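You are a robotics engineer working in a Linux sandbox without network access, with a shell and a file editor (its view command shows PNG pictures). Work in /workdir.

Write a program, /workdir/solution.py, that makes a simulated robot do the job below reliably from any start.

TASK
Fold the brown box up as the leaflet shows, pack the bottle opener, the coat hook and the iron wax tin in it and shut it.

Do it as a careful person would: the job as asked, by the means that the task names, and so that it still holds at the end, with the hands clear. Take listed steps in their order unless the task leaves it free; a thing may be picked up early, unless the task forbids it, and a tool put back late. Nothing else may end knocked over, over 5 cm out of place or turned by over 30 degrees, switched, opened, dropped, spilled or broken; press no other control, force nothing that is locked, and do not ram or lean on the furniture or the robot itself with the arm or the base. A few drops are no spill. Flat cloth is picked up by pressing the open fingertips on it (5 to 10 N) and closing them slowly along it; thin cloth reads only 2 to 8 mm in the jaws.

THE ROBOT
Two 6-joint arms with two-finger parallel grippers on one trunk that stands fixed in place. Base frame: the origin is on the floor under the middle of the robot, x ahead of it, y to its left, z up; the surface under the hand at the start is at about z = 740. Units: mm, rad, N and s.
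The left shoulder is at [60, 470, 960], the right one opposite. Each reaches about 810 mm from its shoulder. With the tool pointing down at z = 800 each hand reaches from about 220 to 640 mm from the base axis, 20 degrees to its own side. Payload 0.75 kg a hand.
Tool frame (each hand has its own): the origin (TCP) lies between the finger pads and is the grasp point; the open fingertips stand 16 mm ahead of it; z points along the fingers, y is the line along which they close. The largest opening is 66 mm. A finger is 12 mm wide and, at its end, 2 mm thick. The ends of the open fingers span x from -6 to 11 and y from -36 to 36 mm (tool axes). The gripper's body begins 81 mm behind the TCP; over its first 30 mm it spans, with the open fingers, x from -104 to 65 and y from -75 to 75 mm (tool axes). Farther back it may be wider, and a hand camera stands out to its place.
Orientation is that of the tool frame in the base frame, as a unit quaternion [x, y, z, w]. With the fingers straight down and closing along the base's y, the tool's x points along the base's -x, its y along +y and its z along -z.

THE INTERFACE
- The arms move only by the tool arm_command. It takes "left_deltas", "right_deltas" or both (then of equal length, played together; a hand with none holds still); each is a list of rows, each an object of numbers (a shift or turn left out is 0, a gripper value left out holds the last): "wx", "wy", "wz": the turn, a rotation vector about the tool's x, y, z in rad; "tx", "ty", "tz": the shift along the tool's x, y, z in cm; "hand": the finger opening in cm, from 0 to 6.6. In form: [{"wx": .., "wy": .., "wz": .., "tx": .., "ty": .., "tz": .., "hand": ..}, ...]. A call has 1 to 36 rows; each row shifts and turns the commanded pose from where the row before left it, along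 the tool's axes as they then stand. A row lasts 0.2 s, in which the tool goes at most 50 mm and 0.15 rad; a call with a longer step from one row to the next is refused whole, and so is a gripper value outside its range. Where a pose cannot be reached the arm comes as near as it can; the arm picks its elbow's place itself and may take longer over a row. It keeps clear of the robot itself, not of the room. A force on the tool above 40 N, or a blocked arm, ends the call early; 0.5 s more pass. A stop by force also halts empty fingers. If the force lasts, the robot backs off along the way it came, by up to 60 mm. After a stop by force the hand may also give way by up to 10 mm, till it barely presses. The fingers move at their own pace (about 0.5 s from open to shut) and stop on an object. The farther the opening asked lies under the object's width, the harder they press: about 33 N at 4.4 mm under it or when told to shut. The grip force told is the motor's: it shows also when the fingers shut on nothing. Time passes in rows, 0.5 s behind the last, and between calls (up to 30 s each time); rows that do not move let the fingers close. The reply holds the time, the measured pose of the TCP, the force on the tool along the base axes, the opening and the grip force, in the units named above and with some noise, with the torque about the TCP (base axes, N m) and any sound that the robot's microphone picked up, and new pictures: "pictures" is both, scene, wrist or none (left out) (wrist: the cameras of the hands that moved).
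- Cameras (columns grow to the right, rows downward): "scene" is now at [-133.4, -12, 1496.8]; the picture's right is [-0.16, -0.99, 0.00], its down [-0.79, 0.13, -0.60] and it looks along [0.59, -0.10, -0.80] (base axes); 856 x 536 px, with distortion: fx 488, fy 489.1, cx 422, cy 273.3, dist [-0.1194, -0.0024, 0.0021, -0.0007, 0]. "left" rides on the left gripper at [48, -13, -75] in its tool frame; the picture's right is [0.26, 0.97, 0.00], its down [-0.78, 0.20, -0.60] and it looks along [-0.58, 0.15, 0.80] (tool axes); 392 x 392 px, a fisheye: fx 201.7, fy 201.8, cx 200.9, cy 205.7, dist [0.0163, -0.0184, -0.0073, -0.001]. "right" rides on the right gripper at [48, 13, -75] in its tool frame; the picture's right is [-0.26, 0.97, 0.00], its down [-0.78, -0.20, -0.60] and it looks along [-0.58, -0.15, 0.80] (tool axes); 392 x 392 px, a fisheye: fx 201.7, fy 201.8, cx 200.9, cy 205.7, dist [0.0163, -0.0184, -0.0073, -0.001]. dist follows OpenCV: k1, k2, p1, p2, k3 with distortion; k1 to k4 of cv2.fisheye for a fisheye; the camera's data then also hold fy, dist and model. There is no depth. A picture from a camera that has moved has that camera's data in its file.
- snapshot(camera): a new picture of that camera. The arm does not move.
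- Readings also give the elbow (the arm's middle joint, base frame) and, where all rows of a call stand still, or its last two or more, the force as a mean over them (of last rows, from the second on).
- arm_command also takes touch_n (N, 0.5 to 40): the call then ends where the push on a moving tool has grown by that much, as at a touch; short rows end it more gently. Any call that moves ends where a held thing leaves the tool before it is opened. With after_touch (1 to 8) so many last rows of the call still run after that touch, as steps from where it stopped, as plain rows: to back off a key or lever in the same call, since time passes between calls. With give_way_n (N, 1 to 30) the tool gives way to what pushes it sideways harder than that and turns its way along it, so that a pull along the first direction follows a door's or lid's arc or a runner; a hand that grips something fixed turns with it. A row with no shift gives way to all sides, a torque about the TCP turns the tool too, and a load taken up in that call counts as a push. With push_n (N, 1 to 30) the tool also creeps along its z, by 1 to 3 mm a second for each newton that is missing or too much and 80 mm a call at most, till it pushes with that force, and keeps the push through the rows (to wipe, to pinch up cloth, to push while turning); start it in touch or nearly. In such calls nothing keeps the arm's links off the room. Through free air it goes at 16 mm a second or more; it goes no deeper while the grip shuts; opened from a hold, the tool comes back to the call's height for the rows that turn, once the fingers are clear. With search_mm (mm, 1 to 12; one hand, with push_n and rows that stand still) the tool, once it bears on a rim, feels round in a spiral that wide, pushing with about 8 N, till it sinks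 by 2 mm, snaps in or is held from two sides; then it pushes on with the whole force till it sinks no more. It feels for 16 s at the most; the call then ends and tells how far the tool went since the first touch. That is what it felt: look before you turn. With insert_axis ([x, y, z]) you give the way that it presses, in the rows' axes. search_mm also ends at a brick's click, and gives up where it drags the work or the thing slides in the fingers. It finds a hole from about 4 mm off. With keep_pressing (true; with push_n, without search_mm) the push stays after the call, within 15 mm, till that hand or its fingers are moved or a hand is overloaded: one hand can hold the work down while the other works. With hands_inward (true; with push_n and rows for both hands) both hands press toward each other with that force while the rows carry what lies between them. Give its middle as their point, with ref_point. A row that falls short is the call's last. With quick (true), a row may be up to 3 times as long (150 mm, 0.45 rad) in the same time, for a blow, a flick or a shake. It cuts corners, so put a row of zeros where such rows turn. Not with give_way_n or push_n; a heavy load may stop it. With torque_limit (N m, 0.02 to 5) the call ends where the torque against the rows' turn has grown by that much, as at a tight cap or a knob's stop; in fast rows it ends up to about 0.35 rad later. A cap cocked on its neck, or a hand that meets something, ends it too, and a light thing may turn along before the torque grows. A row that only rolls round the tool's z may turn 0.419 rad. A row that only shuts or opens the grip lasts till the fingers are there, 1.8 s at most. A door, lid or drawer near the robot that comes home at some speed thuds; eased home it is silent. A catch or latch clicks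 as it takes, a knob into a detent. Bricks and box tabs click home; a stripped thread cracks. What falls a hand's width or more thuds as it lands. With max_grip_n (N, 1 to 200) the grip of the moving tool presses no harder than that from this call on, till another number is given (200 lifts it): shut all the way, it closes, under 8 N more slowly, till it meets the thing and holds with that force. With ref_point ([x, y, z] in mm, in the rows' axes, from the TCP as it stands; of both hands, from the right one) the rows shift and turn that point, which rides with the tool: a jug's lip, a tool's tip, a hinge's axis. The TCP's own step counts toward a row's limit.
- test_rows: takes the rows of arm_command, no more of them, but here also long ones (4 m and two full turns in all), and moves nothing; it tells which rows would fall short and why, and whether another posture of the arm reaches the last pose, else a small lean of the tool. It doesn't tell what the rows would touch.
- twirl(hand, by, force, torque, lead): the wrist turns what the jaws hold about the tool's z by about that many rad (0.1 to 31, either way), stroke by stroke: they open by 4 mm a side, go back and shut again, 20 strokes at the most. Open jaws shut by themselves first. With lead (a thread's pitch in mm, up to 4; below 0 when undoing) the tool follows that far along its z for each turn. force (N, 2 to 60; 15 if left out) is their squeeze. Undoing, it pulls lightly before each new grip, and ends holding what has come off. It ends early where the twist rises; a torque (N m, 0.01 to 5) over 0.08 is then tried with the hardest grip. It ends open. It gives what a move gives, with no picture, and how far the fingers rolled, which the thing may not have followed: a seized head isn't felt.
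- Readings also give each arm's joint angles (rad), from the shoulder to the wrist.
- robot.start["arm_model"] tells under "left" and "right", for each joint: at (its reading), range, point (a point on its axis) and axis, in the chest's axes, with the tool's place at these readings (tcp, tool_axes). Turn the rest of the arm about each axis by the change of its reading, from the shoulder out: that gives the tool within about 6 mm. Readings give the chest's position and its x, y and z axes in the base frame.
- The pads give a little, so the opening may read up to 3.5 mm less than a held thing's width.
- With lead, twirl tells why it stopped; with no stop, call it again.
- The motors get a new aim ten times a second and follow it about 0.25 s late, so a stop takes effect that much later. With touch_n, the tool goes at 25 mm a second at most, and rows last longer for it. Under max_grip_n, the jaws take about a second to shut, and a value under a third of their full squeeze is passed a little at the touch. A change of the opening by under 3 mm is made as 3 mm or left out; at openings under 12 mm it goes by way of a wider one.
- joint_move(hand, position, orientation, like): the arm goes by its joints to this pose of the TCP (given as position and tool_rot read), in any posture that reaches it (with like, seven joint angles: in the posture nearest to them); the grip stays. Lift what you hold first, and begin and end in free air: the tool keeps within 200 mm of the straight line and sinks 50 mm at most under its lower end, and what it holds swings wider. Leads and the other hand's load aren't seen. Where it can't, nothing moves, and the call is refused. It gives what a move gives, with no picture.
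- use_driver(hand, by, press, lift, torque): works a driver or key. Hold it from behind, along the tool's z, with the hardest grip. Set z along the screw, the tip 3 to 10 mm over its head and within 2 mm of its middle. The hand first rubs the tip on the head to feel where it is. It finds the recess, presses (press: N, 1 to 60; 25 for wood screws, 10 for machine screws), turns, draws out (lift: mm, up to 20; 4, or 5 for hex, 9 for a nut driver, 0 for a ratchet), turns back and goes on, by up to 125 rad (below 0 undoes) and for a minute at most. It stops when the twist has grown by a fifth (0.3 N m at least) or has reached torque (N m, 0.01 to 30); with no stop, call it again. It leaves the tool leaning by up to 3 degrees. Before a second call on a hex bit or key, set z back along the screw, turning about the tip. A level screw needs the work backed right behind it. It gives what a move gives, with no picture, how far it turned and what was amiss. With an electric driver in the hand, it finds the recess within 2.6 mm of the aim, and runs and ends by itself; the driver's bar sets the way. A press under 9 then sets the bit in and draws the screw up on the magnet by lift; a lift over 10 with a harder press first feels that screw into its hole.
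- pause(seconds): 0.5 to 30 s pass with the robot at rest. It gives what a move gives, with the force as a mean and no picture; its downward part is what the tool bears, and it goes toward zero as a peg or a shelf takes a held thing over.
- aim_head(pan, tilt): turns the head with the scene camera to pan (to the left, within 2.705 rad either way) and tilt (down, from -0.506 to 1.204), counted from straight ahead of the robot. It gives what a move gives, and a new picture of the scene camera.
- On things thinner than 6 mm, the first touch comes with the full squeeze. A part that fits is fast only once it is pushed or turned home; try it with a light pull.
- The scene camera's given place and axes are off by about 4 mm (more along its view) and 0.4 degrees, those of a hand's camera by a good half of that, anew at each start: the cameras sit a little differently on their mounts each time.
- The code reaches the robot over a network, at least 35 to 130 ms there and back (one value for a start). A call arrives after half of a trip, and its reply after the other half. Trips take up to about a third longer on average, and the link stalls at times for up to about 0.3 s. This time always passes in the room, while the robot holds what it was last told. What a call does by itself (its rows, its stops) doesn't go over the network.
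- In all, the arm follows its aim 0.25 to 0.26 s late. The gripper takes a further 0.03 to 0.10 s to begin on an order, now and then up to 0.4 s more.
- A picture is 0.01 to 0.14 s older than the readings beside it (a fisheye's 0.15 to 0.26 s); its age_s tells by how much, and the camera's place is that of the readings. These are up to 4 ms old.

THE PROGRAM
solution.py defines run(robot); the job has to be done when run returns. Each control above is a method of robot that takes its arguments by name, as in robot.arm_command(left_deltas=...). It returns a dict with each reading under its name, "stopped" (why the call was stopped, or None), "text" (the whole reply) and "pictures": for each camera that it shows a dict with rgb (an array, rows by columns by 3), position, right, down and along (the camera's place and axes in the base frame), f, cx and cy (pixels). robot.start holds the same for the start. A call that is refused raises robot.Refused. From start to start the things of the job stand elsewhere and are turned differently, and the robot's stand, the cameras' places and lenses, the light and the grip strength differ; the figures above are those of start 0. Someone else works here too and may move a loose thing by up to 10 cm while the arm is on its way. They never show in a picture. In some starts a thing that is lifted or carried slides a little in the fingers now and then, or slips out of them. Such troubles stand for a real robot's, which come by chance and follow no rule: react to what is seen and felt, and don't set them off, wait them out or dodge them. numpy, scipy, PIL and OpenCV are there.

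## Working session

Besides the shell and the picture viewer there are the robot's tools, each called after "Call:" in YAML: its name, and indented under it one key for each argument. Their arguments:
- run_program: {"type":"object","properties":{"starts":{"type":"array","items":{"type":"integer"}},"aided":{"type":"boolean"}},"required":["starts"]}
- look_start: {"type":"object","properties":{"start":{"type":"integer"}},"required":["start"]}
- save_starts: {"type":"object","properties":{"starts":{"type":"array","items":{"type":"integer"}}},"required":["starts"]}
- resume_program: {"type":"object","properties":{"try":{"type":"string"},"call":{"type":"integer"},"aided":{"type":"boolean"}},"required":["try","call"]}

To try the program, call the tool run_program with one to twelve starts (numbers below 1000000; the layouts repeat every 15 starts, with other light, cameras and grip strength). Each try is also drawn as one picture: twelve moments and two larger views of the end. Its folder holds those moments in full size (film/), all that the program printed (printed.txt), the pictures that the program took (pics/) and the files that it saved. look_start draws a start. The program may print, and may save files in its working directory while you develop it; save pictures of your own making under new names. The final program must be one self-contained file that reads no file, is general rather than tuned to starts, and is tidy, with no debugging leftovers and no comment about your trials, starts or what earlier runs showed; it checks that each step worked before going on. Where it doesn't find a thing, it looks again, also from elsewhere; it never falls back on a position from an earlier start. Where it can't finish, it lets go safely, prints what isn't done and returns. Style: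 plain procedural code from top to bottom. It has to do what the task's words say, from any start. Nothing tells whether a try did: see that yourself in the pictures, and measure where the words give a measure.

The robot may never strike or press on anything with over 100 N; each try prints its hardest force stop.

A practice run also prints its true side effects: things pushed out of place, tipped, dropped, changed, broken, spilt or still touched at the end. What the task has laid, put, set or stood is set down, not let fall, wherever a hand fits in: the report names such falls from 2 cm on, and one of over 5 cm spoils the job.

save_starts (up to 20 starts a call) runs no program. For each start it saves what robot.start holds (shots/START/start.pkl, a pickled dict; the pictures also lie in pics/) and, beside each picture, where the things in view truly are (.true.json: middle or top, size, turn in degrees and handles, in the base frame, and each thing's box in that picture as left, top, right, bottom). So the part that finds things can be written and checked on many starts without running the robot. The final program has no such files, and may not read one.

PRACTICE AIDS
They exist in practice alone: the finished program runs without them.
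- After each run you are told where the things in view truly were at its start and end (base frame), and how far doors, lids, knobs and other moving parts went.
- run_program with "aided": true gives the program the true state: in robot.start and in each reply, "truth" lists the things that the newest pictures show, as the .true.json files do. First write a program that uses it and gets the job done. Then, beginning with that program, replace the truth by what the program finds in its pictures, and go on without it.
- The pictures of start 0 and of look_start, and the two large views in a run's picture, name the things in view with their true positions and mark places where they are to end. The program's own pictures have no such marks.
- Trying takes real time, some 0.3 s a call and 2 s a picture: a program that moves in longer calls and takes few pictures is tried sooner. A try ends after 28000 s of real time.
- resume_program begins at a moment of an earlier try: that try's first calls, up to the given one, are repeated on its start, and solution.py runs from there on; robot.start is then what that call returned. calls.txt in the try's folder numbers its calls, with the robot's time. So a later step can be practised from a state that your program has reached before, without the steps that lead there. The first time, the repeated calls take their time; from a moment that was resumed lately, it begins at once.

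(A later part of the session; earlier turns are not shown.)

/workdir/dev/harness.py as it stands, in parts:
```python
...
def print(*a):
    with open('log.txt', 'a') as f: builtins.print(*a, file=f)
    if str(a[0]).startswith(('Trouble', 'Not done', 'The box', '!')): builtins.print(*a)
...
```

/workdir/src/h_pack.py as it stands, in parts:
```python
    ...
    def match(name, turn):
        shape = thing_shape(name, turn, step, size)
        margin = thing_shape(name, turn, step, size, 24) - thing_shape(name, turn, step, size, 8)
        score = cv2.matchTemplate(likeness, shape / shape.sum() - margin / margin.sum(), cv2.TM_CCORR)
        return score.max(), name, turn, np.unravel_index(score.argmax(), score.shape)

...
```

```bash
cd /workdir && cat src/h_pack.py; cat dev/harness.py; cat dev/faults.py
```

```text
# ---------------------------------------------------------------- packing

def arc(a, b, radius, begin, end):
    return [(a + radius * np.cos(t), b + radius * np.sin(t)) for t in np.radians(np.linspace(begin, end, 13))]


# Seen from above, each thing is a few strokes (points, width). It is gripped at a point across a width, and has
# its place (u, v, turn) in the box.
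THINGS = {
    "bottle opener": SimpleNamespace(strokes=[([(-51, 0), (14, 0)], 16), (arc(38.5, 0, 15.5, 0, 360), 9)],
                                     grip=(3, 0), width=13, place=(-46, 4, 90)),
    "coat hook": SimpleNamespace(strokes=[([(51, 21), *arc(-33, 2, 19, 90, 270), (-19, -17), (-19, -22)], 9)],
                                 grip=(-4, 21), width=5, place=(31, 4, -90)),
    "iron wax tin": SimpleNamespace(strokes=[(arc(0, 0, 19, 0, 360), 15)], grip=(0, 0), width=48, place=(3, -18, 90)),
}
BESIDE_BOX, PACKING_PLACE = (170, 780, -460, 120), (345, 40)
CARRYING_HEIGHT = 100     # clears the walls even while a leaning hand turns and so tips the thing
# Where the right hand looks from (x, y, turn) when the head's picture (None) does not show a thing.
LOOKOUTS = [None, (330, -190, 180), (480, -230, 0), (330, -330, 150), (400, -120, -70)]


def thing_shape(name, turn, step, size, wider=0):
    shape = np.zeros((2 * size + 1, 2 * size + 1), np.uint8)
    for points, width in THINGS[name].strokes:
        cells = np.array(points, float) @ about_z(turn)[:2, :2].T / step + size
        cv2.polylines(shape, [np.round(16 * cells[:, ::-1]).astype(np.int32, order="C")], False, 255,
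                      int((width + wider) / step), cv2.LINE_AA, 4)
    return shape.astype(np.float32) / 255


def map_things(view, area, step, on_card):
    """From above: how much each place differs in colour from the table or the card, from 0 to 1, and the places."""
    clear = view.clear & (on_card or silhouette(view) == 0)
    (tone, places), (bright, _), (clear, _) = (from_above(view, image, step, TABLE + 9, area) for image in (view.tone, view.bright, clear))
    clear = clear > 0.9
    if on_card:
        tone = cv2.GaussianBlur(tone * (bright + 10) / np.maximum(bright + 6 - np.percentile(bright[clear], 1), 6), (0, 0), 0.8)
        likeness = (0.72 - tone / np.median(tone[clear])) / 0.25
    else:
        tone += 0.07 * np.clip(2 - 2 * bright / np.percentile(bright[clear], 70), 0, 1)
        likeness = (tone - np.percentile(tone[clear], 30) - 0.035) / 0.05
        # What is far wider than any of the things is something else, such as the leaflet.
        other = cv2.morphologyEx((likeness > 0.5).astype(np.uint8), cv2.MORPH_CLOSE, np.ones((15, 15)))
        clear &= cv2.dilate(cv2.erode(other, np.ones((51, 51))), np.ones((65, 65))) == 0
    if view.arm:
        likeness = cv2.dilate(likeness, np.ones((3, 3)))
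    return np.where(clear, np.clip(likeness, 0, 1), 0.3).astype(np.float32), places


def find_things(view, names, area, on_card=False):
    """Lay the things' shapes on the picture, the best fitting first: for each, how well it fits and its pose."""
    step, size = 1.5, 48
    likeness, places = map_things(view, area, step, on_card)
    likeness = cv2.copyMakeBorder(likeness, size, size, size, size, cv2.BORDER_REPLICATE)
    DEV.like0 = likeness.copy()

    def match(name, turn):
        shape = thing_shape(name, turn, step, size)
        margin = thing_shape(name, turn, step, size, 24) - thing_shape(name, turn, step, size, 8)
        score = cv2.matchTemplate(likeness, shape / shape.sum() - margin / margin.sum(), cv2.TM_CCORR)
        return score.max(), name, turn, np.unravel_index(score.argmax(), score.shape)

    found = {}
    while len(found) < len(names):
        _, name, turn, _ = max(match(name, turn) for name in names if name not in found for turn in range(0, 360, 8))
        score, name, turn, (row, column) = max(match(name, near) for near in np.arange(turn - 6, turn + 7, 1.5))
        found[name] = score, vec(*places[row, column][:2], turn)
        likeness[row:row + 2 * size + 1, column:column + 2 * size + 1] *= 1 - thing_shape(name, turn, step, size, 10)
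    return found


def off_box(place):
    """How far a place lies outside the box's walls."""
    return np.max(np.abs(about_z(box.pose[2])[:2, :2].T @ (place[:2] - box.pose[:2])) - (HALF_LENGTH, HALF_WIDTH))


def on_thing(name, pose, height=3):
    """The place at which a thing with this pose is gripped."""
    return vec(*pose[:2], TABLE + height + CARD * (off_box(pose) < 0)) + about_z(pose[2]) @ vec(*THINGS[name].grip, 0)


def pose_in_box(name):
    u, v, turn = THINGS[name].place
    return vec(*on_box(u, v, 0)[:2], box.pose[2] + turn)


def can_grip(at, axes):
    """Whether the right hand reaches this place and the air above it, with its body off the robot's stand."""
    body = at + np.array([(-115, 0, -111), (70, 0, -86), (0, 75, -92), (0, -75, -92)]) @ axes.T
    return (np.all((body[:, 0] > 185) | (body[:, 2] > 860)) and
            all(joints_for(right, at + vec(3, 3, height) - axes @ fingertip(0, 0), axes) is not None for height in (0, CARRYING_HEIGHT)))


def grip_turns(name, pose):
    """The turns of the hand at which it can take the thing, the least first."""
    turns = range(0, 360, 45) if name == "iron wax tin" else (pose[2], pose[2] + 180)
    return sorted(turns, key=lambda turn: abs((turn + 225) % 360 - 180))


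def any_grip(name, pose):
    """The hand's axes for taking a thing where it lies, leaning toward the shoulder as little as will do."""
    at = on_thing(name, pose)
    back = (shoulder(right) - at)[:2] / np.linalg.norm((shoulder(right) - at)[:2])
    for lean in range(0, 50, 3):
        for turn in grip_turns(name, pose):
            if can_grip(at, leaning(turn, *(lean * back))):
                return leaning(turn, *(lean * back))
    raise Trouble(f"the {name} lies out of reach")


def way_into_box(name, pose):
    """The hand's axes and place for taking the thing, and for setting it down in the box, or None."""
    goal = pose_in_box(name)
    for lean in range(0, 22, 3):
        for end in (box_axes(-90, 0, -lean), box_axes(90, 0, -lean)):
            for begin_turn in range(0, 360, 30) if name == "iron wax tin" else [pose[2]]:
                way = on_thing(name, pose), about_z(begin_turn - goal[2]) @ end, on_thing(name, goal), end
                if can_grip(*way[:2]) and can_grip(*way[2:]):
                    return way
    return None


def way_nearer(name, pose, others):
    """The same for setting it down on a free spot of the table that is easy to reach."""
    axes = any_grip(name, pose)
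    spots = [vec(x, y, pose[2]) for x in range(330, 550, 30) for y in range(-310, -170, 30)]
    spots = [spot for spot in spots if can_grip(on_thing(name, spot), axes) and way_into_box(name, spot)]
    if not spots:
        raise Trouble(f"there is no spot to which the {name} can be moved")
    spot = max(spots, key=lambda spot: min([150] + [np.linalg.norm(spot[:2] - other[:2]) for other in others])
               - np.linalg.norm(spot[:2] - (400, -240)) / 20)
    return on_thing(name, pose), axes, on_thing(name, spot), axes


def look_inside(name, axes):
    """How well the hand's camera makes the thing out in the box, and its pose there."""
    view = look_from(right, on_thing(name, pose_in_box(name), 83), axes)
    keep("packed", view)
    return find_things(view, [name] + [other for other in THINGS if other not in job.unpacked], around(box.pose, 85), True)[name]


def in_place(name, pose):
    miss = (pose - pose_in_box(name) + 180) % 360 - 180
    return off_box(pose) < 0 and np.linalg.norm(miss[:2]) < 12 and (abs(miss[2]) < 15 or name == "iron wax tin")


def seek(name, attempt):
    """Find a thing on the table, from the head or else from the hand, and make sure of it from right above.
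    Gives its pose and those of the other things."""
    first = attempt // 2
    for lookout in LOOKOUTS[first:] + LOOKOUTS[:first]:
        if lookout:
            view = look_from(right, vec(*lookout[:2], TABLE + 200), leaning(lookout[2]))
        else:
            park(right)
            view = snapshot()
        found = find_things(view, job.unpacked, BESIDE_BOX)
        dev("found", *(f"{n[:4]} {s:.2f} {p}" for n, (s, p) in found.items()))
        (score, pose), others = found.pop(name), [other for fits, other in found.values() if fits > 0.55]
        if not lookout:
            from_head = score, pose
        for _ in range(3):
            if score < 0.52:
                break
            way, before = way_into_box(name, pose), pose
            view = look_from(right, on_thing(name, pose, 80), way[1] if way else any_grip(name, pose))
            score, pose = find_things(view, job.unpacked, around(pose, 150))[name]
            dev("close", f"{score:.2f}", pose)
            keep("close", view)
            if score > 0.65 and np.linalg.norm(pose[:2] - before[:2]) < 25:
                return pose, others
    # It may lie in the box by now. If not, the head's picture alone has to do.
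    for score, pose in (look_inside(name, any_grip(name, pose_in_box(name))), from_head):
        if score > 0.65:
            return pose, others
    raise Trouble(f"the {name} is not to be seen")


def carry_thing(name, begin, begin_axes, end, end_axes):
    """Take a thing and set it down, or take it back if something is in the way there. Gives whether it got there."""
    width = THINGS[name].width
    gap = min(width + 24, OPEN)

    def holds():
        return width - 5 < read_gap(right) < width + 5 and read_gap(right) > 1.2

    def take_to(at, axes):
        move(right, dict(at=vec(*read_tip(right, 0)[:2], at[2] + CARRYING_HEIGHT), push=press(0)), pace=30)
        if holds():
            swing(right, at + vec(0, 0, CARRYING_HEIGHT), axes)
        if holds():
            move(right, dict(at=at + vec(0, 0, 50)), pace=25)
            move(right, dict(at=at + vec(0, 0, 8)), pace=10)
            if read_tip(right, 0)[2] < at[2] + 20:
                move(right, dict(at=at, push=press(3)), pace=3)
            dev("set", read_gap(right), read_tip(right, 0) - at)
        return holds() and read_tip(right, 0)[2] < at[2] + 12

    begin = begin + vec(0, 0, tip_drop(begin_axes) + gap / 2 * abs(begin_axes[2, 1]))
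    end = end + vec(0, 0, tip_drop(end_axes) + gap / 2 * abs(end_axes[2, 1]))
    swing(right, begin + vec(0, 0, 70), begin_axes, gap)
    move(right, dict(at=begin + vec(0, 0, 26)), pace=20)
    learn_trim(right)
    move(right, dict(at=begin), pace=7)
    if read_tip(right, 0)[2] < begin[2] + 6:
        move(right, dict(gap=0.0), pace=OPEN, max_grip_n=30)
        wait(1)
        job.carrying = holds()
        dev("gripped", read_gap(right))
    done = holds() and take_to(end, end_axes)
    if holds() and not done:
        take_to(begin, begin_axes)
    job.carrying = False
    move(right, dict(gap=min(read_gap(right) + 14, OPEN)), pace=OPEN)
    wait(0.5)
    rise(right, 75)
    return done


def pack(name):
    """Put a thing into the box, and see that it lies in its place there."""
    pose, regrips = None, 0
    for attempt in range(8):
        park(right)
        locate(folds=["back"])
        if pose is None:
            pose, others = seek(name, attempt)
            if in_place(name, pose):
                return
        crowded = 0 < off_box(on_thing(name, pose)) < 48
        place_box(*(PACKING_PLACE + vec(0, 70) * crowded), slack=18)
        park(left)
        way = None if crowded else way_into_box(name, pose)
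        set_down, pose = carry_thing(name, *(way or way_nearer(name, pose, others))), None
        if way:
            score, found = look_inside(name, way[3])
            dev("inside", f"{score:.2f}", found, pose_in_box(name))
            if score > 0.66 and regrips < 2 and not in_place(name, found):
                pose, regrips = found, regrips + 1
            elif set_down or score > 0.66:
                return
    raise Trouble(f"the {name} is not packed")


def pack_things():
    """Pack the things one by one. Then look over the table, and see to whatever still seems to lie there."""
    for checking in (False, True):
        if checking:
            park(right)
            view = locate()[0]
            dev("left over", *(f"{n[:4]} {find_things(view, [n], BESIDE_BOX)[n][0]:.2f}" for n in THINGS))
            job.unpacked = [name for name in THINGS if find_things(view, [name], BESIDE_BOX)[name][0] > 0.6]
        while job.unpacked:
            pack(job.unpacked[0])
            job.unpacked.pop(0)

# ---------------------------------------------------------------- DEV
import pickle, copy, traceback
np.set_printoptions(precision=1, suppress=True, linewidth=220)
import builtins
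def print(*a):
    with open('log.txt', 'a') as f: builtins.print(*a, file=f)
    if str(a[0]).startswith(('Trouble', 'Not done', 'The box', '!')): builtins.print(*a)
LAYOUTS = [(433,10),(424,103),(448,73),(419,82),(441,74),(367,11),(399,69),(323,109),(441,164),(410,57),(406,96),(424,92),(431,54),(413,79),(431,166)]
def layout(robot):
    T = robot.start['truth']; T = T['things'] if isinstance(T, dict) else T
    c = [t for t in T if t['name'] == 'brown box'][0]['centre']
    return int(np.argmin(np.linalg.norm(np.array(LAYOUTS) - c[:2], axis=1)))
SHORT = {'left side': 'near', 'right side': 'far', 'left front ear': 'nfe', 'left back ear': 'nbe', 'right front ear': 'ffe', 'right back ear': 'fbe',
         'front wall': 'front', 'wall top': 'top', 'inner wall': 'inner', 'back wall': 'back', 'lid': 'lid', 'left lid wing': 'nw', 'right lid wing': 'fw', 'lid flap': 'flap'}
class Proxy:
    def __init__(s, robot, n): s.r = robot; s.n = n; s.start = robot.start; s.Refused = robot.Refused; s.truth = {}; s.shown = {}; s.loud = True
    def __getattr__(s, name):
        def call(**kw):
            r = getattr(s.r, name)(**kw); s.n += 1
            T = r.get('truth', []); T = T['things'] if isinstance(T, dict) else T
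            for t in T: s.truth[t['name']] = t
            if name == 'joint_move' and DEV.all: print(f' {s.n} joint_move', r['left_contact_force'], r['left_position'], r['right_position'], [l for l in r['text'].split('\n') if not l.startswith(('left_', 'right_', 'time', 'chest', 'head', 'left joints', 'right joints', 'stops so far'))])
            if name == 'arm_command' and r['stopped']: print(f' {s.n} stop', r['left_contact_force'], r['left_position'], r['right_position'])
            if name == 'arm_command' and DEV.always and not DEV.quiet:
                arm = left if 'left_deltas' in kw else right; old = job.reply; job.reply = r
                a, b = true_pose(arm, arm.q), true_pose(arm, read_joints(arm)); job.reply = old
                tip = lambda P: P[0] + P[1] @ fingertip(0, 0)
                B = about_z(box.pose[2]).T if hasattr(box, 'pose') else np.eye(3); o = on_box(0, 0, 0) if hasattr(box, 'pose') else 0
                extra = [l for l in r['text'].split('\n') if not l.startswith(('left_', 'right_', 'time', 'chest', 'head', 'left joints', 'right joints', 'stops so far'))]
                f = lambda x: ' '.join('%.0f' % y for y in x); g = lambda x: ' '.join('%.1f' % y for y in x)
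                ch = s.changes()
                if ch or extra or DEV.all: print(f" {s.n}{arm.name[0]} [{f(B @ (tip(a) - o))}] e[{f(B @ (tip(b) - tip(a)))}] F{r[arm.name + '_contact_force'][2]:.0f} g{r[arm.name + '_finger_gap']:.1f}/{r[arm.name + '_gripper_force']:.0f}", ch, *extra)
            return r
        return call
    def changes(s, every=False):
        out = []
        for n, t in sorted(s.truth.items()):
            if n == 'brown box': k, v, x = 'box', np.array([*t['centre'], t['yaw'], t['tilt']]), f"{t['centre'][0]:.0f},{t['centre'][1]:.0f},{t['centre'][2] - 741:.0f}/{t['yaw']:.0f}/{t['tilt']}"
            elif n[10:] in SHORT: k, v, x = SHORT[n[10:]], np.array([t['now']]), '%.1f' % t['now']
            else: continue
            if np.abs(v - s.shown.get(k, 0)).max() > 0.7 or every and np.abs(v).max() > 0.7: out.append(f'{k}={x}'); s.shown[k] = v
        return ' '.join(out)
DEV = SimpleNamespace(all=False, quiet=False, always=True, kept=[], stop=None, once=None)
def dev(*a):
    ch = job.robot.changes()
    if a != ('held',) or ch: print(f'#{job.robot.n}', *a, ch)
def keep(name, data):
    def slim(x):
        if isinstance(x, SimpleNamespace) and hasattr(x, 'tone'):
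            return SimpleNamespace(**{k: (v.astype(np.uint8) if k == 'rgb' else v.name if k == 'arm' and v else v) for k, v in vars(x).items() if k not in ('tone', 'bright', 'card', 'table', 'clear')})
        if isinstance(x, (list, tuple)): return [slim(y) for y in x]
        return x
    pickle.dump(dict(data=slim(data), left=left.error, right=right.error, scene=head.error, casts={o.name: (o.cast, o.gain) for o in (head, left, right)}, truth=job.robot.truth), open(f'{job.robot.n:04d}_{name}.pkl', 'wb'))
def mark(name):
    pickle.dump((job.robot.n, vars(left), vars(right), vars(box), {**{k: v for k, v in vars(job).items() if k not in ('robot',)}, 'head': vars(head)}, job.robot.truth), open(f'mark_{name}.pkl', 'wb'))
    print(f'MARK {name} call={job.robot.n} t={job.reply["time"]:.0f}', job.robot.changes(name in ('5', '7', '10', '12')))
def resume(robot, path):
    n, l, r, b, j, t = pickle.load(open(path, 'rb'))
    vars(left).update(l); vars(right).update(r); vars(box).update(b); vars(job).update(j); job.robot = Proxy(robot, n); job.robot.truth = t; job.robot.changes()
    vars(head).update(j.get('head', dict(error=j.get('scene_error'))))
    for o in (head, left, right): vars(o).setdefault('cast', 0.0); vars(o).setdefault('gain', 1.0)
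    vars(job).setdefault('carrying', False); vars(job).setdefault('unpacked', list(THINGS)); DEV.quiet = True
    for arm in (left, right):
        if not hasattr(arm, 'trim'): arm.trim, arm.aim = np.zeros(3), arm.q
def begin(robot):
    job.robot, job.reply, head.error, box.folds = Proxy(robot, 0), robot.start, np.zeros(6), np.zeros(len(PANELS))
    job.clicks, job.carrying, job.unpacked, box.pose, DEV.quiet = 0, False, list(THINGS), np.zeros(3), True
    for arm in (left, right):
        arm.error = np.zeros(len(ERROR_SPREAD))
    for o in (head, left, right): o.cast, o.gain = 0.0, 1.0
def work(first):
    for number, (what, step) in list(enumerate(STEPS))[first:]:
        if what == DEV.stop: return
        if not try_step(what, step):
            withdraw(); print("Not done:", what); return
        mark(str(number + 1))
    print("The box is folded, packed and shut.")
def snap(*names):
    for n in names: job.robot.snapshot(camera=n)
def T(n):
    long = {v: k for k, v in SHORT.items()}
    return job.robot.truth['brown box ' + long[n]]['now']
def true_box():
    if hasattr(DEV, 'dry'): return
    t = job.robot.truth['brown box']; box.pose = vec(t['centre'][0] + 2.2, t['centre'][1] - 1.7, t['yaw'] + 0.4)
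def true_fold(*names):
    if hasattr(DEV, 'dry'): return
    for n in names: box.folds[NUMBER[{'nw': 'near wing', 'fw': 'far wing'}.get(n, n)]] = T(n)

def resume_any(robot):
    import glob
    for path in sorted(glob.glob('/workdir/runs/*/mark_*.pkl'), reverse=True)[:400]:
        try: j = pickle.load(open(path, 'rb'))[4]
        except Exception: continue
        if abs(j['reply']['time'] - robot.start['time']) < 1.6 and np.abs(np.array(j['reply']['left_position']) - robot.start['left_position']).max() < 0.6:
            resume(robot, path); return int(path.split('_')[-1][:-4])
    raise SystemExit('no mark')
FAULTS = {0: ('abort',), 1: ('drop', 'bottle opener', 0.35), 2: ('drop', 'coat hook', 0.9), 3: ('drop', 'iron wax tin', 0.6),
          4: ('moved', 'pack', 2, (40, 60, 3)), 6: ('moved', 'fold_over', 6, (45, -50, -3)), 9: ('moved', 'lock_front', 1, (-40, 55, 3)),
          10: ('moved', 'bend_lid', 1, (50, -40, 4)), 13: ('moved', 'shut_lid', 1, (35, -50, 3)), 14: ('moved', 'fold_ears', 1, (-50, -40, 3))}
_place_box, _send, _send_both = place_box, send, send_both
def place_box(*a, **k):
    _place_box(*a, **k)
    f = DEV.fault
    if f and f[0] == 'moved' and traceback.extract_stack()[-2].name == f[1]:
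        DEV.count += 1
        if DEV.count == f[2]: box.pose += f[3]; DEV.fault = None; print('FAULT', f)
def send(arm, rows, **k):
    f = DEV.fault
    if f and f[0] == 'drop' and job.carrying and job.unpacked[0] == f[1] and traceback.extract_stack()[-2].name == 'swing':
        rows[int(f[2] * len(rows))]['hand'] = 6.6; rows[-1]['hand'] = 0.0; rows += [{}] * 6; DEV.fault = None; print('FAULT', f)
    _send(arm, rows, **k)
def send_both(*a):
    if DEV.fault == ('abort',) and traceback.extract_stack()[-2].name == 'tuck_lid':
        DEV.fault = None; print('FAULT abort'); raise Stopped('abort')
    _send_both(*a)
def run(robot):
    DEV.fault, DEV.count = FAULTS.get(layout(robot)), 0
    begin(robot); work(0)
```

```bash
cd /workdir && ls runs/087_start2013 | head -30; sed -n 1,120p runs/087_start2013/log.txt | cut -c1-260
```

```text
0006_seen.pkl
0008_seen.pkl
0032_seen.pkl
0043_survey_left.pkl
0045_seen.pkl
0047_seen.pkl
0071_seen.pkl
0082_survey_right.pkl
0084_seen.pkl
0087_seen.pkl
0102_seen.pkl
0120_seen.pkl
0135_seen.pkl
0142_seen.pkl
0149_seen.pkl
0156_seen.pkl
0163_seen.pkl
calls.txt
film
film.png
log.txt
mark_1.pkl
mark_2.pkl
mark_3.pkl
pics
printed.txt
solution.py
#6 seen 202 0.003 0.99 [426.3  90.1  -2.6] box=419,82,0/-2/0
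MARK 1 call=6 t=6 
#8 seen 200 0.003 0.99 [426.3  90.   -2.6] 
#29 cast -0.043 0.91 head 0.008 0.98 
#32 seen 181 0.004 0.82 [426.   89.5  -2.4] 
#43 touch 2.9 
#43 survey 3.0 [-0.7  0.8 -0.   4.  -0.7  1.8 -0.6 -1.1 -0.7  0.  -0.7 -0.1 -1.4 -0.7 -0.2 -0.1 -0.1] [424.2  85.2  -1.9] 1156 
#45 seen 324 0.011 0.97 [424.2  85.2  -1.9] 
MARK 2 call=45 t=55 
#47 seen 324 0.011 0.97 [424.2  85.2  -1.9] 
#68 cast -0.034 0.84 head 0.008 0.98 
#71 seen 293 0.010 0.85 [424.3  85.3  -1.9] 
#82 touch 2.0 box=419,82,1/-2/0
#82 survey 2.9 [ 1.   0.2  0.1 -1.5 -0.2 -0.2  9.2  3.8  0.6  0.1 -0.1 -0.4 -0.4  2.9  0.1  0.1  0.1] [424.3  85.3  -1.9] 1404 
#84 seen 320 0.012 0.97 [424.   84.6  -1.9] 
MARK 3 call=84 t=103 
#87 seen 444 0.011 0.97 [424.   84.9  -1.8] near:0.3 
#102 seen 382 0.013 0.96 [398.6 184.5  -0. ] box=395,182,1/-1/0
CURL near inset 14 stage 0 fold 0 lean 0
 106l [-111 10 2] e[2 -0 -0] F23 g66.0/0 box=395,182,0/-1/0
 107l [-111 10 2] e[1 -1 0] F12 g66.0/0 
 108l [-111 10 2] e[1 -1 0] F12 g66.0/0 box=394,182,0/-1/0
 109l [-111 10 2] e[1 -1 0] F11 g66.0/0 
 110l [-111 10 1] e[1 -0 1] F10 g66.0/0 
 111l [-111 10 1] e[1 0 1] F13 g65.0/0 box=394,183,0/-1/0
   tips 3.653003640842371 0.5059847294276096 -3.2/0.82
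 112l [-111 10 1] e[-2 0 1] F15 g59.1/10 box=391,182,0/-1/0
 113l [-109 10 2] e[-4 -0 0] F26 g59.1/9 near=2.1
 114l [-100 10 25] e[0 1 -4] F27 g49.2/0 box=401,180,0/-3/0 near=21.1
#115 held box=402,180,0/-3/0
#120 seen 330 0.008 0.90 [407.9 184.5  -0.5] near:15.4 box=405,182,1/-1/0
CURL near inset 14 stage 0 fold 15 lean 0
 124l [-110 14 2] e[1 1 -0] F22 g66.0/0 box=405,182,0/-1/0
 125l [-110 14 2] e[1 0 0] F13 g66.0/0 
   tips 3.052981773056672 1.8337689034589175 -1.6/0.00
 126l [-110 14 2] e[0 1 0] F12 g54.8/8 box=401,183,0/-1/0
 127l [-106 14 3] e[-4 1 0] F25 g54.5/7 near=23.8
 128 stop [3.0, -1.3, 4.2] [318.3, 189.0, 780.9] [322.6, -404.9, 999.2]
 128l [-97 14 23] e[-2 1 -1] F4 g50.8/0 box=402,182,0/-1/0 near=71.2 stopped in row 10 (left hand): the force on the tool passed its limit at 40 N (the readings are from after the stop); the commanded pose is now the measured one
Trouble in folding the sides: the left arm was stopped on its way
#128 where ['fold_sides:956', 'fold_over:865', 'curl:833', 'roll_hand:809', 'move:282', 'send:1546', 'send:236'] 
 129r [-73 -585 244] e[-0 -2 -1] F0 g65.7/0 box=402,182,1/-1/0
 130l [-97 14 23] e[88 0 82] F-1 g66.0/0 box=496,181,93/0/11 back=-2.8 near=36.8 lid=-1.7
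 131 joint_move [-8.7, 5.1, 0.0] [408.0, 190.3, 864.8] [324.9, -402.4, 993.7] []
 132 joint_move [11.6, -2.2, 6.0] [334.2, 398.7, 998.3] [325.4, -402.0, 993.9] ['the left upper arm leant on something, up to 19 N']
#135 seen 0 1.000 0.00 [407.9 184.5  -0.5] near:120.0 box=354,464,316/80/70 back=-10.6 nw=1.8 lid=-15.1
#135 seen 33 0.059 0.83 [494.2 667.5  67.4] near:-0.0 
Trouble in folding the sides: the box is not to be seen
#135 where ['fold_sides:956', 'fold_over:860', 'locate:652'] 
 136r [-1043 -265 244] e[-3 3 -6] F-1 g65.7/0  the left upper arm leant on something, up to 4 N
 137l [-301 50 244] e[1 -4 -2] F4 g65.7/0 lid=-15.9
 138 joint_move [9.0, -2.1, 2.5] [333.7, 399.0, 997.4] [326.0, -401.8, 994.5] []
 139 joint_move [9.5, -1.6, 2.7] [333.6, 399.0, 997.4] [326.1, -401.7, 994.6] []
#142 seen 33 0.060 0.82 [494.2 666.5  67. ] near:-0.9 
#142 seen 33 0.059 0.83 [493.8 666.7  67. ] near:-0.3 
Trouble in folding the sides: the box is not to be seen
#142 where ['fold_sides:956', 'fold_over:860', 'locate:652'] 
 143r [-1041 -271 244] e[-3 3 -5] F-1 g65.7/0 box=354,464,316/79/69
 144l [-301 48 244] e[0 -3 -3] F2 g65.7/0 
 145 joint_move [7.5, -1.9, 1.6] [333.1, 399.0, 996.9] [326.9, -401.5, 995.2] []
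 146 joint_move [8.6, -2.1, 1.4] [333.1, 399.0, 996.9] [327.0, -401.4, 995.3] []
#149 seen 35 0.058 0.83 [494.1 666.6  66.8] near:0.1 box=354,464,315/79/69
#149 seen 35 0.058 0.83 [493.6 666.8  66.8] near:0.6 
Trouble in folding the sides: the box is not to be seen
#149 where ['fold_sides:956', 'fold_over:860', 'locate:652'] 
 150r [-1039 -275 244] e[-2 2 -5] F-1 g65.7/0 
 151l [-301 46 244] e[1 -3 -3] F1 g65.7/0 box=353,464,315/79/69
 152 joint_move [6.3, -2.6, 2.1] [332.7, 399.4, 996.9] [327.2, -401.2, 995.3] []
 153 joint_move [7.4, -1.8, 1.9] [332.6, 399.4, 996.9] [327.2, -401.2, 995.4] []
#156 seen 34 0.058 0.82 [493.7 666.8  66.6] near:0.1 box=353,464,315/78/69
#156 seen 32 0.060 0.82 [493.2 666.   66.4] near:0.2 
Trouble in folding the sides: the box is not to be seen
#156 where ['fold_sides:956', 'fold_over:860', 'locate:652'] 
 157r [-1037 -283 244] e[-2 2 -5] F0 g65.7/0 
 158l [-300 44 244] e[1 -2 -3] F0 g66.0/0 
 159 joint_move [6.4, -1.6, 1.1] [332.2, 399.5, 996.7] [327.4, -401.1, 995.5] []
 160 joint_move [7.0, -1.4, 0.6] [332.2, 399.5, 996.6] [327.4, -401.0, 995.5] []
#163 seen 33 0.060 0.82 [493.4 666.3  66.3] near:-0.9 box=353,465,315/78/69
#163 seen 32 0.061 0.82 [493.2 666.1  66.2] near:-0.5 
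Trouble in folding the sides: the box is not to be seen
#163 where ['fold_sides:956', 'fold_over:860', 'locate:652'] 
 164r [-1036 -286 244] e[-2 2 -4] F-0 g65.7/0 nw=0.9
 165l [-300 43 244] e[0 -1 -3] F0 g66.0/0 box=352,465,315/78/69
 166 joint_move [4.7, -0.6, -0.7] [331.2, 399.8, 996.4] [327.6, -400.9, 995.6] []
 167 joint_move [5.0, -0.9, 0.6] [331.2, 399.8, 996.3] [327.6, -400.9, 995.6] []
Not done: folding the sides
```

```bash
cd /workdir && cat dev/stage0.py | head -40; grep -h " stop \|stopped in row" runs/07[7-9]_*/log.txt runs/08*/log.txt | grep -v "left the tool" | cut -c1-200 | grep "stopped in row" | head -40; grep -l "stopped in row" runs/07[7-9]_*/log.txt runs/08*/log.txt
```

```text
import sys,re,glob
pat=sys.argv[1]
for d in sorted(sum((glob.glob('/workdir/runs/'+p) for p in sys.argv[2:]),[])):
    try: L=open(d+'/log.txt').read().split('\n')
    except: continue
    for i,l in enumerate(L):
        if l.startswith('CURL') and re.search(pat,l) and 'stage 0' in l:
            j=next((k for k in range(i,min(i+16,len(L))) if L[k].startswith('   tips')),None)
            if j is None: continue
            w=L[j].split(); s=f"{d.split('/')[-1]:14s} {l.split('fold')[1]:12s} ({float(w[1]):.1f} {float(w[2]):.1f} {w[3]})"
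            for k in range(j+1,j+4):
                m=re.match(r' \d+l \[(.*?)\] e\[(.*?)\] F(\S+) g(\S+) ?(.*)',L[k])
                if m: s+=f" | e[{m[2]}] F{m[3]} {m[4]} "+' '.join(re.findall(r'(?:inner|top|near|far|nw|fw)=\S+',m[5]))
            print(s)
 164l [-70 10 4] e[-6 1 8] F7 g4.0/5 box=395,198,0/4/0 nbe=-26.0 nfe=-25.7 near=145.2 stopped in row 3 (left hand): the force on the tool passed its limit at 41 N (the readings are from after the stop
 151l [-70 6 4] e[-4 -1 8] F5 g2.9/8 box=406,198,0/3/0 nfe=-13.2 near=139.8 stopped in row 3 (left hand): the force on the tool passed its limit at 42 N (the readings are from after the stop); the com
 129l [-99 14 23] e[-8 1 -7] F4 g55.1/0 box=408,185,0/-3/0 stopped in row 8 (left hand): the force on the tool passed its limit at 40 N (the readings are from after the stop); the commanded pose is no
 546l [-76 212 19] e[-2 -1 -1] F3 g2.0/33 box=363,87,0/-2/0 stopped in row 7 (right hand): the force on the tool passed its limit at 40 N (the readings are from after the stop); the commanded pose is 
 128l [-97 14 23] e[-2 1 -1] F4 g50.8/0 box=402,182,0/-1/0 near=71.2 stopped in row 10 (left hand): the force on the tool passed its limit at 40 N (the readings are from after the stop); the commanded
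 119l [-100 10 25] e[-3 0 -4] F6 g51.8/0 box=407,185,0/0/0 near=21.7 stopped in row 32 (left hand): the force on the tool passed its limit at 40 N (the readings are from after the stop); the commanded
 587r [-0 18 6] e[-2 -2 -0] F2 g28.7/0 box=364,66,0/1/0 back=0.0 flap=1.2 stopped in row 2 (right hand): the force on the tool passed its limit at 40 N (the readings are from after the stop); the comm
 689l [-0 67 66] e[40 51 -3] F1 g65.8/0 box=378,-50,0/0/0 back=3.5 lid=32.6 flap=97.9 stopped in row 3 (left hand): the force on the tool passed its limit at 40 N (the readings are from after the stop
 713l [-0 89 66] e[28 43 -8] F1 g65.8/0 box=358,2,0/-2/0 back=1.0 lid=27.4 flap=95.4 stopped in row 3 (left hand): the force on the tool passed its limit at 40 N (the readings are from after the stop)
 737l [0 89 66] e[29 45 -8] F1 g65.6/0 box=358,5,0/-3/0 back=1.1 lid=28.4 flap=95.1 top=81.0 stopped in row 3 (left hand): the force on the tool passed its limit at 40 N (the readings are from after t
 761l [0 89 66] e[32 46 -7] F1 g66.0/0 box=355,6,0/-5/0 back=0.8 lid=29.3 flap=96.3 stopped in row 3 (left hand): the arm was blocked (hand on something outside); the commanded pose is now the measure
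 785l [0 89 66] e[31 45 -7] F1 g65.8/0 box=357,4,0/-4/0 back=0.9 lid=29.2 flap=95.8 stopped in row 3 (left hand): the force on the tool passed its limit at 40 N (the readings are from after the stop);
 809l [0 89 66] e[29 44 -8] F1 g66.0/0 box=356,4,0/-3/0 back=0.8 lid=28.6 flap=95.1 stopped in row 3 (left hand): the force on the tool passed its limit at 40 N (the readings are from after the stop);
runs/077_start18/log.txt
runs/077_start21/log.txt
runs/077_start24/log.txt
runs/077_start26/log.txt
runs/078_start31/log.txt
runs/078_start32/log.txt
runs/078_start34/log.txt
runs/078_start35/log.txt
runs/078_start38/log.txt
runs/078_start42/log.txt
runs/078_start44/log.txt
runs/082_start1013/log.txt
runs/082_start1019/log.txt
runs/082_start1028/log.txt
runs/082_start1029/log.txt
runs/082_start1030/log.txt
runs/082_start1046/log.txt
runs/082_start1049/log.txt
runs/082_start1052/log.txt
runs/082_start1053/log.txt
runs/082_start40/log.txt
runs/083_start1000/log.txt
runs/083_start1017/log.txt
runs/083_start1035/log.txt
runs/083_start1046/log.txt
runs/083_start1049/log.txt
runs/083_start11/log.txt
runs/086_start1017/log.txt
runs/086_start1046/log.txt
runs/086_start2000/log.txt
runs/086_start2001/log.txt
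runs/086_start2002/log.txt
runs/086_start2003/log.txt
runs/086_start2004/log.txt
runs/086_start2007/log.txt
runs/087_start2010/log.txt
runs/087_start2011/log.txt
runs/087_start2013/log.txt
runs/087_start2014/log.txt
runs/087_start2016/log.txt
runs/087_start2019/log.txt
runs/087_start2020/log.txt
runs/087_start2023/log.txt
runs/087_start2024/log.txt
```

```bash
cd /workdir && cat runs/087_start2013/printed.txt | tail -20; sed -n 120,132p runs/087_start2013/calls.txt | cut -c1-200
```

```text
Trouble in folding the sides: the left arm was stopped on its way
Trouble in folding the sides: the box is not to be seen
Trouble in folding the sides: the box is not to be seen
Trouble in folding the sides: the box is not to be seen
Trouble in folding the sides: the box is not to be seen
Trouble in folding the sides: the box is not to be seen
Not done: folding the sides
120 173.3 s snapshot
121 174.9 s arm_command
122 176.3 s arm_command
123 177.3 s arm_command
124 178.6 s arm_command
125 179.4 s arm_command
126 182.4 s arm_command
127 184.0 s arm_command
128 187.1 s arm_command
129 188.3 s arm_command
130 190.7 s arm_command
131 191.5 s joint_move
132 193.6 s joint_move
```

```bash
cd /workdir && grep -n "passed its limit" runs/07[7-9]_*/log.txt runs/08*/log.txt | cut -c1-130; python3 - <<'E'
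import re,glob,collections
import numpy as np
F=collections.defaultdict(list)
for d in sorted(glob.glob('/workdir/runs/08[2-7]_*')):
    try: L=open(d+'/log.txt').read().split('\n')
    except: continue
    for i,l in enumerate(L):
        if l.startswith('CURL'):
            m=re.match(r'CURL (.*) inset (\S+) stage (\d) fold (\S+)',l)
            fs=[]
            for k in range(i+1,min(i+30,len(L))):
                if L[k].startswith(('CURL','#')): break
                mm=re.match(r' \d+l \[(.*?)\] e\[(.*?)\] F(\S+) g',L[k])
                if mm: fs.append(float(mm[3]))
            if fs: F[m[1],m[3]].append((max(fs),fs[-1],fs[0]))
for k,v in sorted(F.items()):
    v=np.array(v); print(k,len(v),'max',np.percentile(v[:,0],[50,90,100]),'last',np.percentile(v[:,1],[10,50,90,100]),'first',np.percentile(v[:,2],[10,50,90,100]))
E
```

```text
runs/082_start1019/log.txt:64: 164l [-70 10 4] e[-6 1 8] F7 g4.0/5 box=395,198,0/4/0 nbe=-26.0 nfe=-25.7 near=145.2 stopped in row
runs/082_start1028/log.txt:56: 151l [-70 6 4] e[-4 -1 8] F5 g2.9/8 box=406,198,0/3/0 nfe=-13.2 near=139.8 stopped in row 3 (left h
runs/082_start1052/log.txt:38: 129l [-99 14 23] e[-8 1 -7] F4 g55.1/0 box=408,185,0/-3/0 stopped in row 8 (left hand): the force o
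runs/082_start1053/log.txt:241: 546l [-76 212 19] e[-2 -1 -1] F3 g2.0/33 box=363,87,0/-2/0 stopped in row 7 (right hand): the forc
runs/087_start2013/log.txt:39: 128l [-97 14 23] e[-2 1 -1] F4 g50.8/0 box=402,182,0/-1/0 near=71.2 stopped in row 10 (left hand): 
runs/087_start2016/log.txt:36: 119l [-100 10 25] e[-3 0 -4] F6 g51.8/0 box=407,185,0/0/0 near=21.7 stopped in row 32 (left hand): 
runs/087_start2020/log.txt:272: 587r [-0 18 6] e[-2 -2 -0] F2 g28.7/0 box=364,66,0/1/0 back=0.0 flap=1.2 stopped in row 2 (right h
runs/087_start2023/log.txt:298: 689l [-0 67 66] e[40 51 -3] F1 g65.8/0 box=378,-50,0/0/0 back=3.5 lid=32.6 flap=97.9 stopped in ro
runs/087_start2023/log.txt:313: 713l [-0 89 66] e[28 43 -8] F1 g65.8/0 box=358,2,0/-2/0 back=1.0 lid=27.4 flap=95.4 stopped in row
runs/087_start2023/log.txt:328: 737l [0 89 66] e[29 45 -8] F1 g65.6/0 box=358,5,0/-3/0 back=1.1 lid=28.4 flap=95.1 top=81.0 stoppe
runs/087_start2023/log.txt:359: 785l [0 89 66] e[31 45 -7] F1 g65.8/0 box=357,4,0/-4/0 back=0.9 lid=29.2 flap=95.8 stopped in row 
runs/087_start2023/log.txt:375: 809l [0 89 66] e[29 44 -8] F1 g66.0/0 box=356,4,0/-3/0 back=0.8 lid=28.6 flap=95.1 stopped in row 
('far', '0') 101 max [27. 30. 31.] last [23. 26. 30. 31.] first [24. 26. 28. 29.]
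('far', '1') 58 max [29.5 31.3 36. ] last [20. 22. 26. 28.] first [22. 24. 27. 28.]
('far wing', '0') 93 max [26. 28. 32.] last [19.  22.  26.8 32. ] first [22.2 26.  28.  29. ]
('far wing', '1') 36 max [30.5 32.  34. ] last [22. 23. 27. 29.] first [22.  24.  25.5 26. ]
('near', '0') 73 max [30.  31.8 33. ] last [27.  30.  31.8 33. ] first [19. 22. 25. 27.]
('near', '1') 62 max [28. 31. 33.] last [22. 25. 30. 33.] first [19. 22. 24. 30.]
('near wing', '0') 59 max [28. 33. 37.] last [23.8 27.  33.  35. ] first [15.8 18.  23.  28. ]
('near wing', '1') 35 max [26. 29. 31.] last [24. 26. 29. 31.] first [18. 20. 24. 27.]
('near wing', '2') 1 max [17. 17. 17.] last [14. 14. 14. 14.] first [17. 17. 17. 17.]
('top', '0') 64 max [26. 27. 28.] last [15. 17. 19. 21.] first [24. 26. 27. 28.]
```

```bash
cd /workdir && echo ==2016; sed -n 25,50p runs/087_start2016/log.txt | cut -c1-220; grep -n "FAULT" -A42 runs/087_start2016/log.txt | cut -c1-200
```

```text
==2016
 110l [-111 10 1] e[-1 -1 0] F9 g66.0/0 
 111l [-111 10 1] e[-1 -1 0] F10 g66.0/0 
 112l [-111 10 1] e[-1 -1 0] F11 g66.0/0 
 113l [-111 10 1] e[-1 -0 0] F9 g66.0/0 box=397,186,0/1/0
 114l [-111 10 0] e[-1 -0 0] F13 g66.0/0 
 115l [-111 10 0] e[-1 -1 -0] F15 g66.0/0 
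 116l [-111 10 0] e[-1 -1 0] F14 g66.0/0 
   tips 2.5359948407877937 -2.412550691339561 -5.2/0.02
 117l [-111 10 0] e[-2 -1 0] F14 g59.1/9 box=395,186,0/1/0
 118l [-109 10 1] e[-4 -0 0] F28 g59.1/9 near=2.2
 119 stop [1.7, -2.0, 6.0] [304.4, 186.0, 770.4] [328.7, -399.7, 999.4]
 119l [-100 10 25] e[-3 0 -4] F6 g51.8/0 box=407,185,0/0/0 near=21.7 stopped in row 32 (left hand): the force on the tool passed its limit at 40 N (the readings are from after the stop); the commanded pose is now the mea
Trouble in folding the sides: the left arm was stopped on its way
#119 where ['fold_sides:956', 'fold_over:865', 'curl:833', 'roll_hand:809', 'move:282', 'send:1546', 'send:236'] 
 120r [-83 -580 244] e[0 -1 -1] F0 g65.7/0 
 121l [-100 10 25] e[72 -5 92] F1 g65.7/0 box=412,184,1/0/0
 122 joint_move [-7.4, 4.2, 0.4] [380.0, 182.1, 867.0] [329.6, -401.3, 995.5] []
 123 joint_move [4.4, -2.3, 1.6] [329.6, 397.6, 994.7] [329.4, -401.4, 995.3] []
#126 seen 490 0.013 0.97 [412.7 180.9   0.8] near:16.8 
 127l [0 150 93] e[1 -1 1] F2 g5.6/0 
 128l [0 150 15] e[1 1 1] F1 g5.6/0 
 129l [0 150 3] e[-1 1 -0] F10 g5.6/0 box=412,184,0/0/0
 130r [0 -150 94] e[-4 2 -1] F0 g3.6/0 
 131r [-0 -150 16] e[0 -2 -2] F2 g3.6/0 
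 132r [0 -150 4] e[3 -1 -0] F11 g3.6/0 box=412,184,1/0/0
 133l [-18 159 3] e[-4 3 -0] F2 g5.9/1 box=388,194,0/-1/0
107:FAULT ('moved', 'fold_over', 6, (45, -50, -3))
108-CURL far inset 14 stage 0 fold 16 lean 0
109- 224l [110 14 2] e[2 0 -0] F23 g65.7/0 box=362,218,7/1/4 back=1.1 ffe=1.2 far=3.9
110- 225l [110 14 2] e[2 0 -0] F22 g66.0/1 
111-   tips 2.353103268936593 1.1127190510596847 -1.6/0.00
112- 226l [110 14 2] e[-4 0 -1] F26 g54.5/5 
113- 227l [105 14 3] e[1 0 -0] F18 g51.2/0 
114- 228l [95 14 22] e[-0 2 -1] F26 g47.5/0 box=361,218,7/2/4 fw=0.8
115-#234 seen 135 0.181 0.81 [413.8 165.4  -0.2] far:127.6 box=363,221,1/0/0 back=-0.0 far=11.0
116-#234 seen 296 0.011 0.97 [363.3 216.5   0.4] far:11.3 
117-CURL far inset 14 stage 0 fold 11 lean 0
118- 238l [111 6 2] e[0 1 -1] F25 g66.0/0 box=363,221,0/0/0
119- 239l [111 6 2] e[0 1 -1] F26 g66.0/0 
120- 240l [111 6 2] e[0 1 -0] F25 g66.0/1 
121- 241l [111 6 2] e[0 1 -0] F26 g66.0/0 
122- 242l [111 6 1] e[0 1 -0] F26 g66.0/1 
123- 243l [111 6 1] e[1 1 0] F26 g65.0/0 box=364,221,0/0/0
124-   tips 2.599463291726238 -0.0986860385721684 -3.2/1.16
125- 244l [111 6 1] e[4 1 -0] F24 g58.4/10 box=369,220,0/0/0
126- 245l [111 6 2] e[4 0 -0] F19 g58.4/10 far=12.9
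127- 246l [101 6 24] e[-2 2 -3] F31 g51.2/3 box=365,218,0/3/0 far=68.4
128-#252 seen 342 0.010 0.95 [366.9 215.1   1.7] far:43.6 box=366,219,0/1/0 far=37.4
129-CURL far inset 22 stage 1 fold 44 lean 0
130- 256l [102 10 2] e[-1 0 -1] F23 g65.7/0 
131- 257l [102 10 2] e[-5 0 -1] F28 g57.1/4 far=38.5
132- 258l [96 10 13] e[-7 1 -3] F14 g42.2/3 far=79.9
133- 259l [85 10 17] e[-2 0 -1] F24 g38.6/0 far=101.6
134- 260l [80 10 13] e[-2 0 -0] F24 g27.7/0 far=114.7
135- 261l [76 10 9] e[-2 -0 -0] F24 g17.2/0 ffe=0.3 far=129.7
136- 262l [72 10 6] e[1 -0 3] F22 g13.2/9 fbe=-5.0 ffe=-5.0 far=137.6
137- 263l [72 10 6] e[1 -0 3] F24 g12.2/8 fbe=-11.2 ffe=-11.2 far=140.1
138- 264l [70 10 4] e[7 -0 7] F21 g2.3/21 far=140.9
139-#265 held box=366,219,0/2/0 ffe=-10.4
140-#270 seen 290 0.011 0.95 [363.3 216.2   1.8] far:84.2 box=363,220,1/2/0 fbe=-1.2 ffe=-1.1 far=83.2
141-CURL far inset 28 stage 1 fold 84 lean 0
142- 274l [96 14 2] e[-0 0 -1] F24 g65.3/0 box=363,220,0/2/0
143- 275l [96 14 2] e[-8 -0 -1] F30 g48.2/4 
144- 276l [86 14 12] e[-2 1 -1] F11 g44.9/0 box=362,220,0/2/0 far=84.6
145- 277l [80 14 18] e[-2 1 -0] F23 g43.6/0 far=101.1
146- 278l [76 14 15] e[-2 0 -0] F23 g31.7/0 far=115.8
147- 279l [72 14 11] e[-2 -0 -1] F26 g20.5/0 far=132.3
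148- 280l [68 14 7] e[1 -0 2] F25 g15.2/9 fbe=-10.0 ffe=-10.0 far=140.4
149-#281 held fbe=-19.5 ffe=-19.6 far=143.2
```

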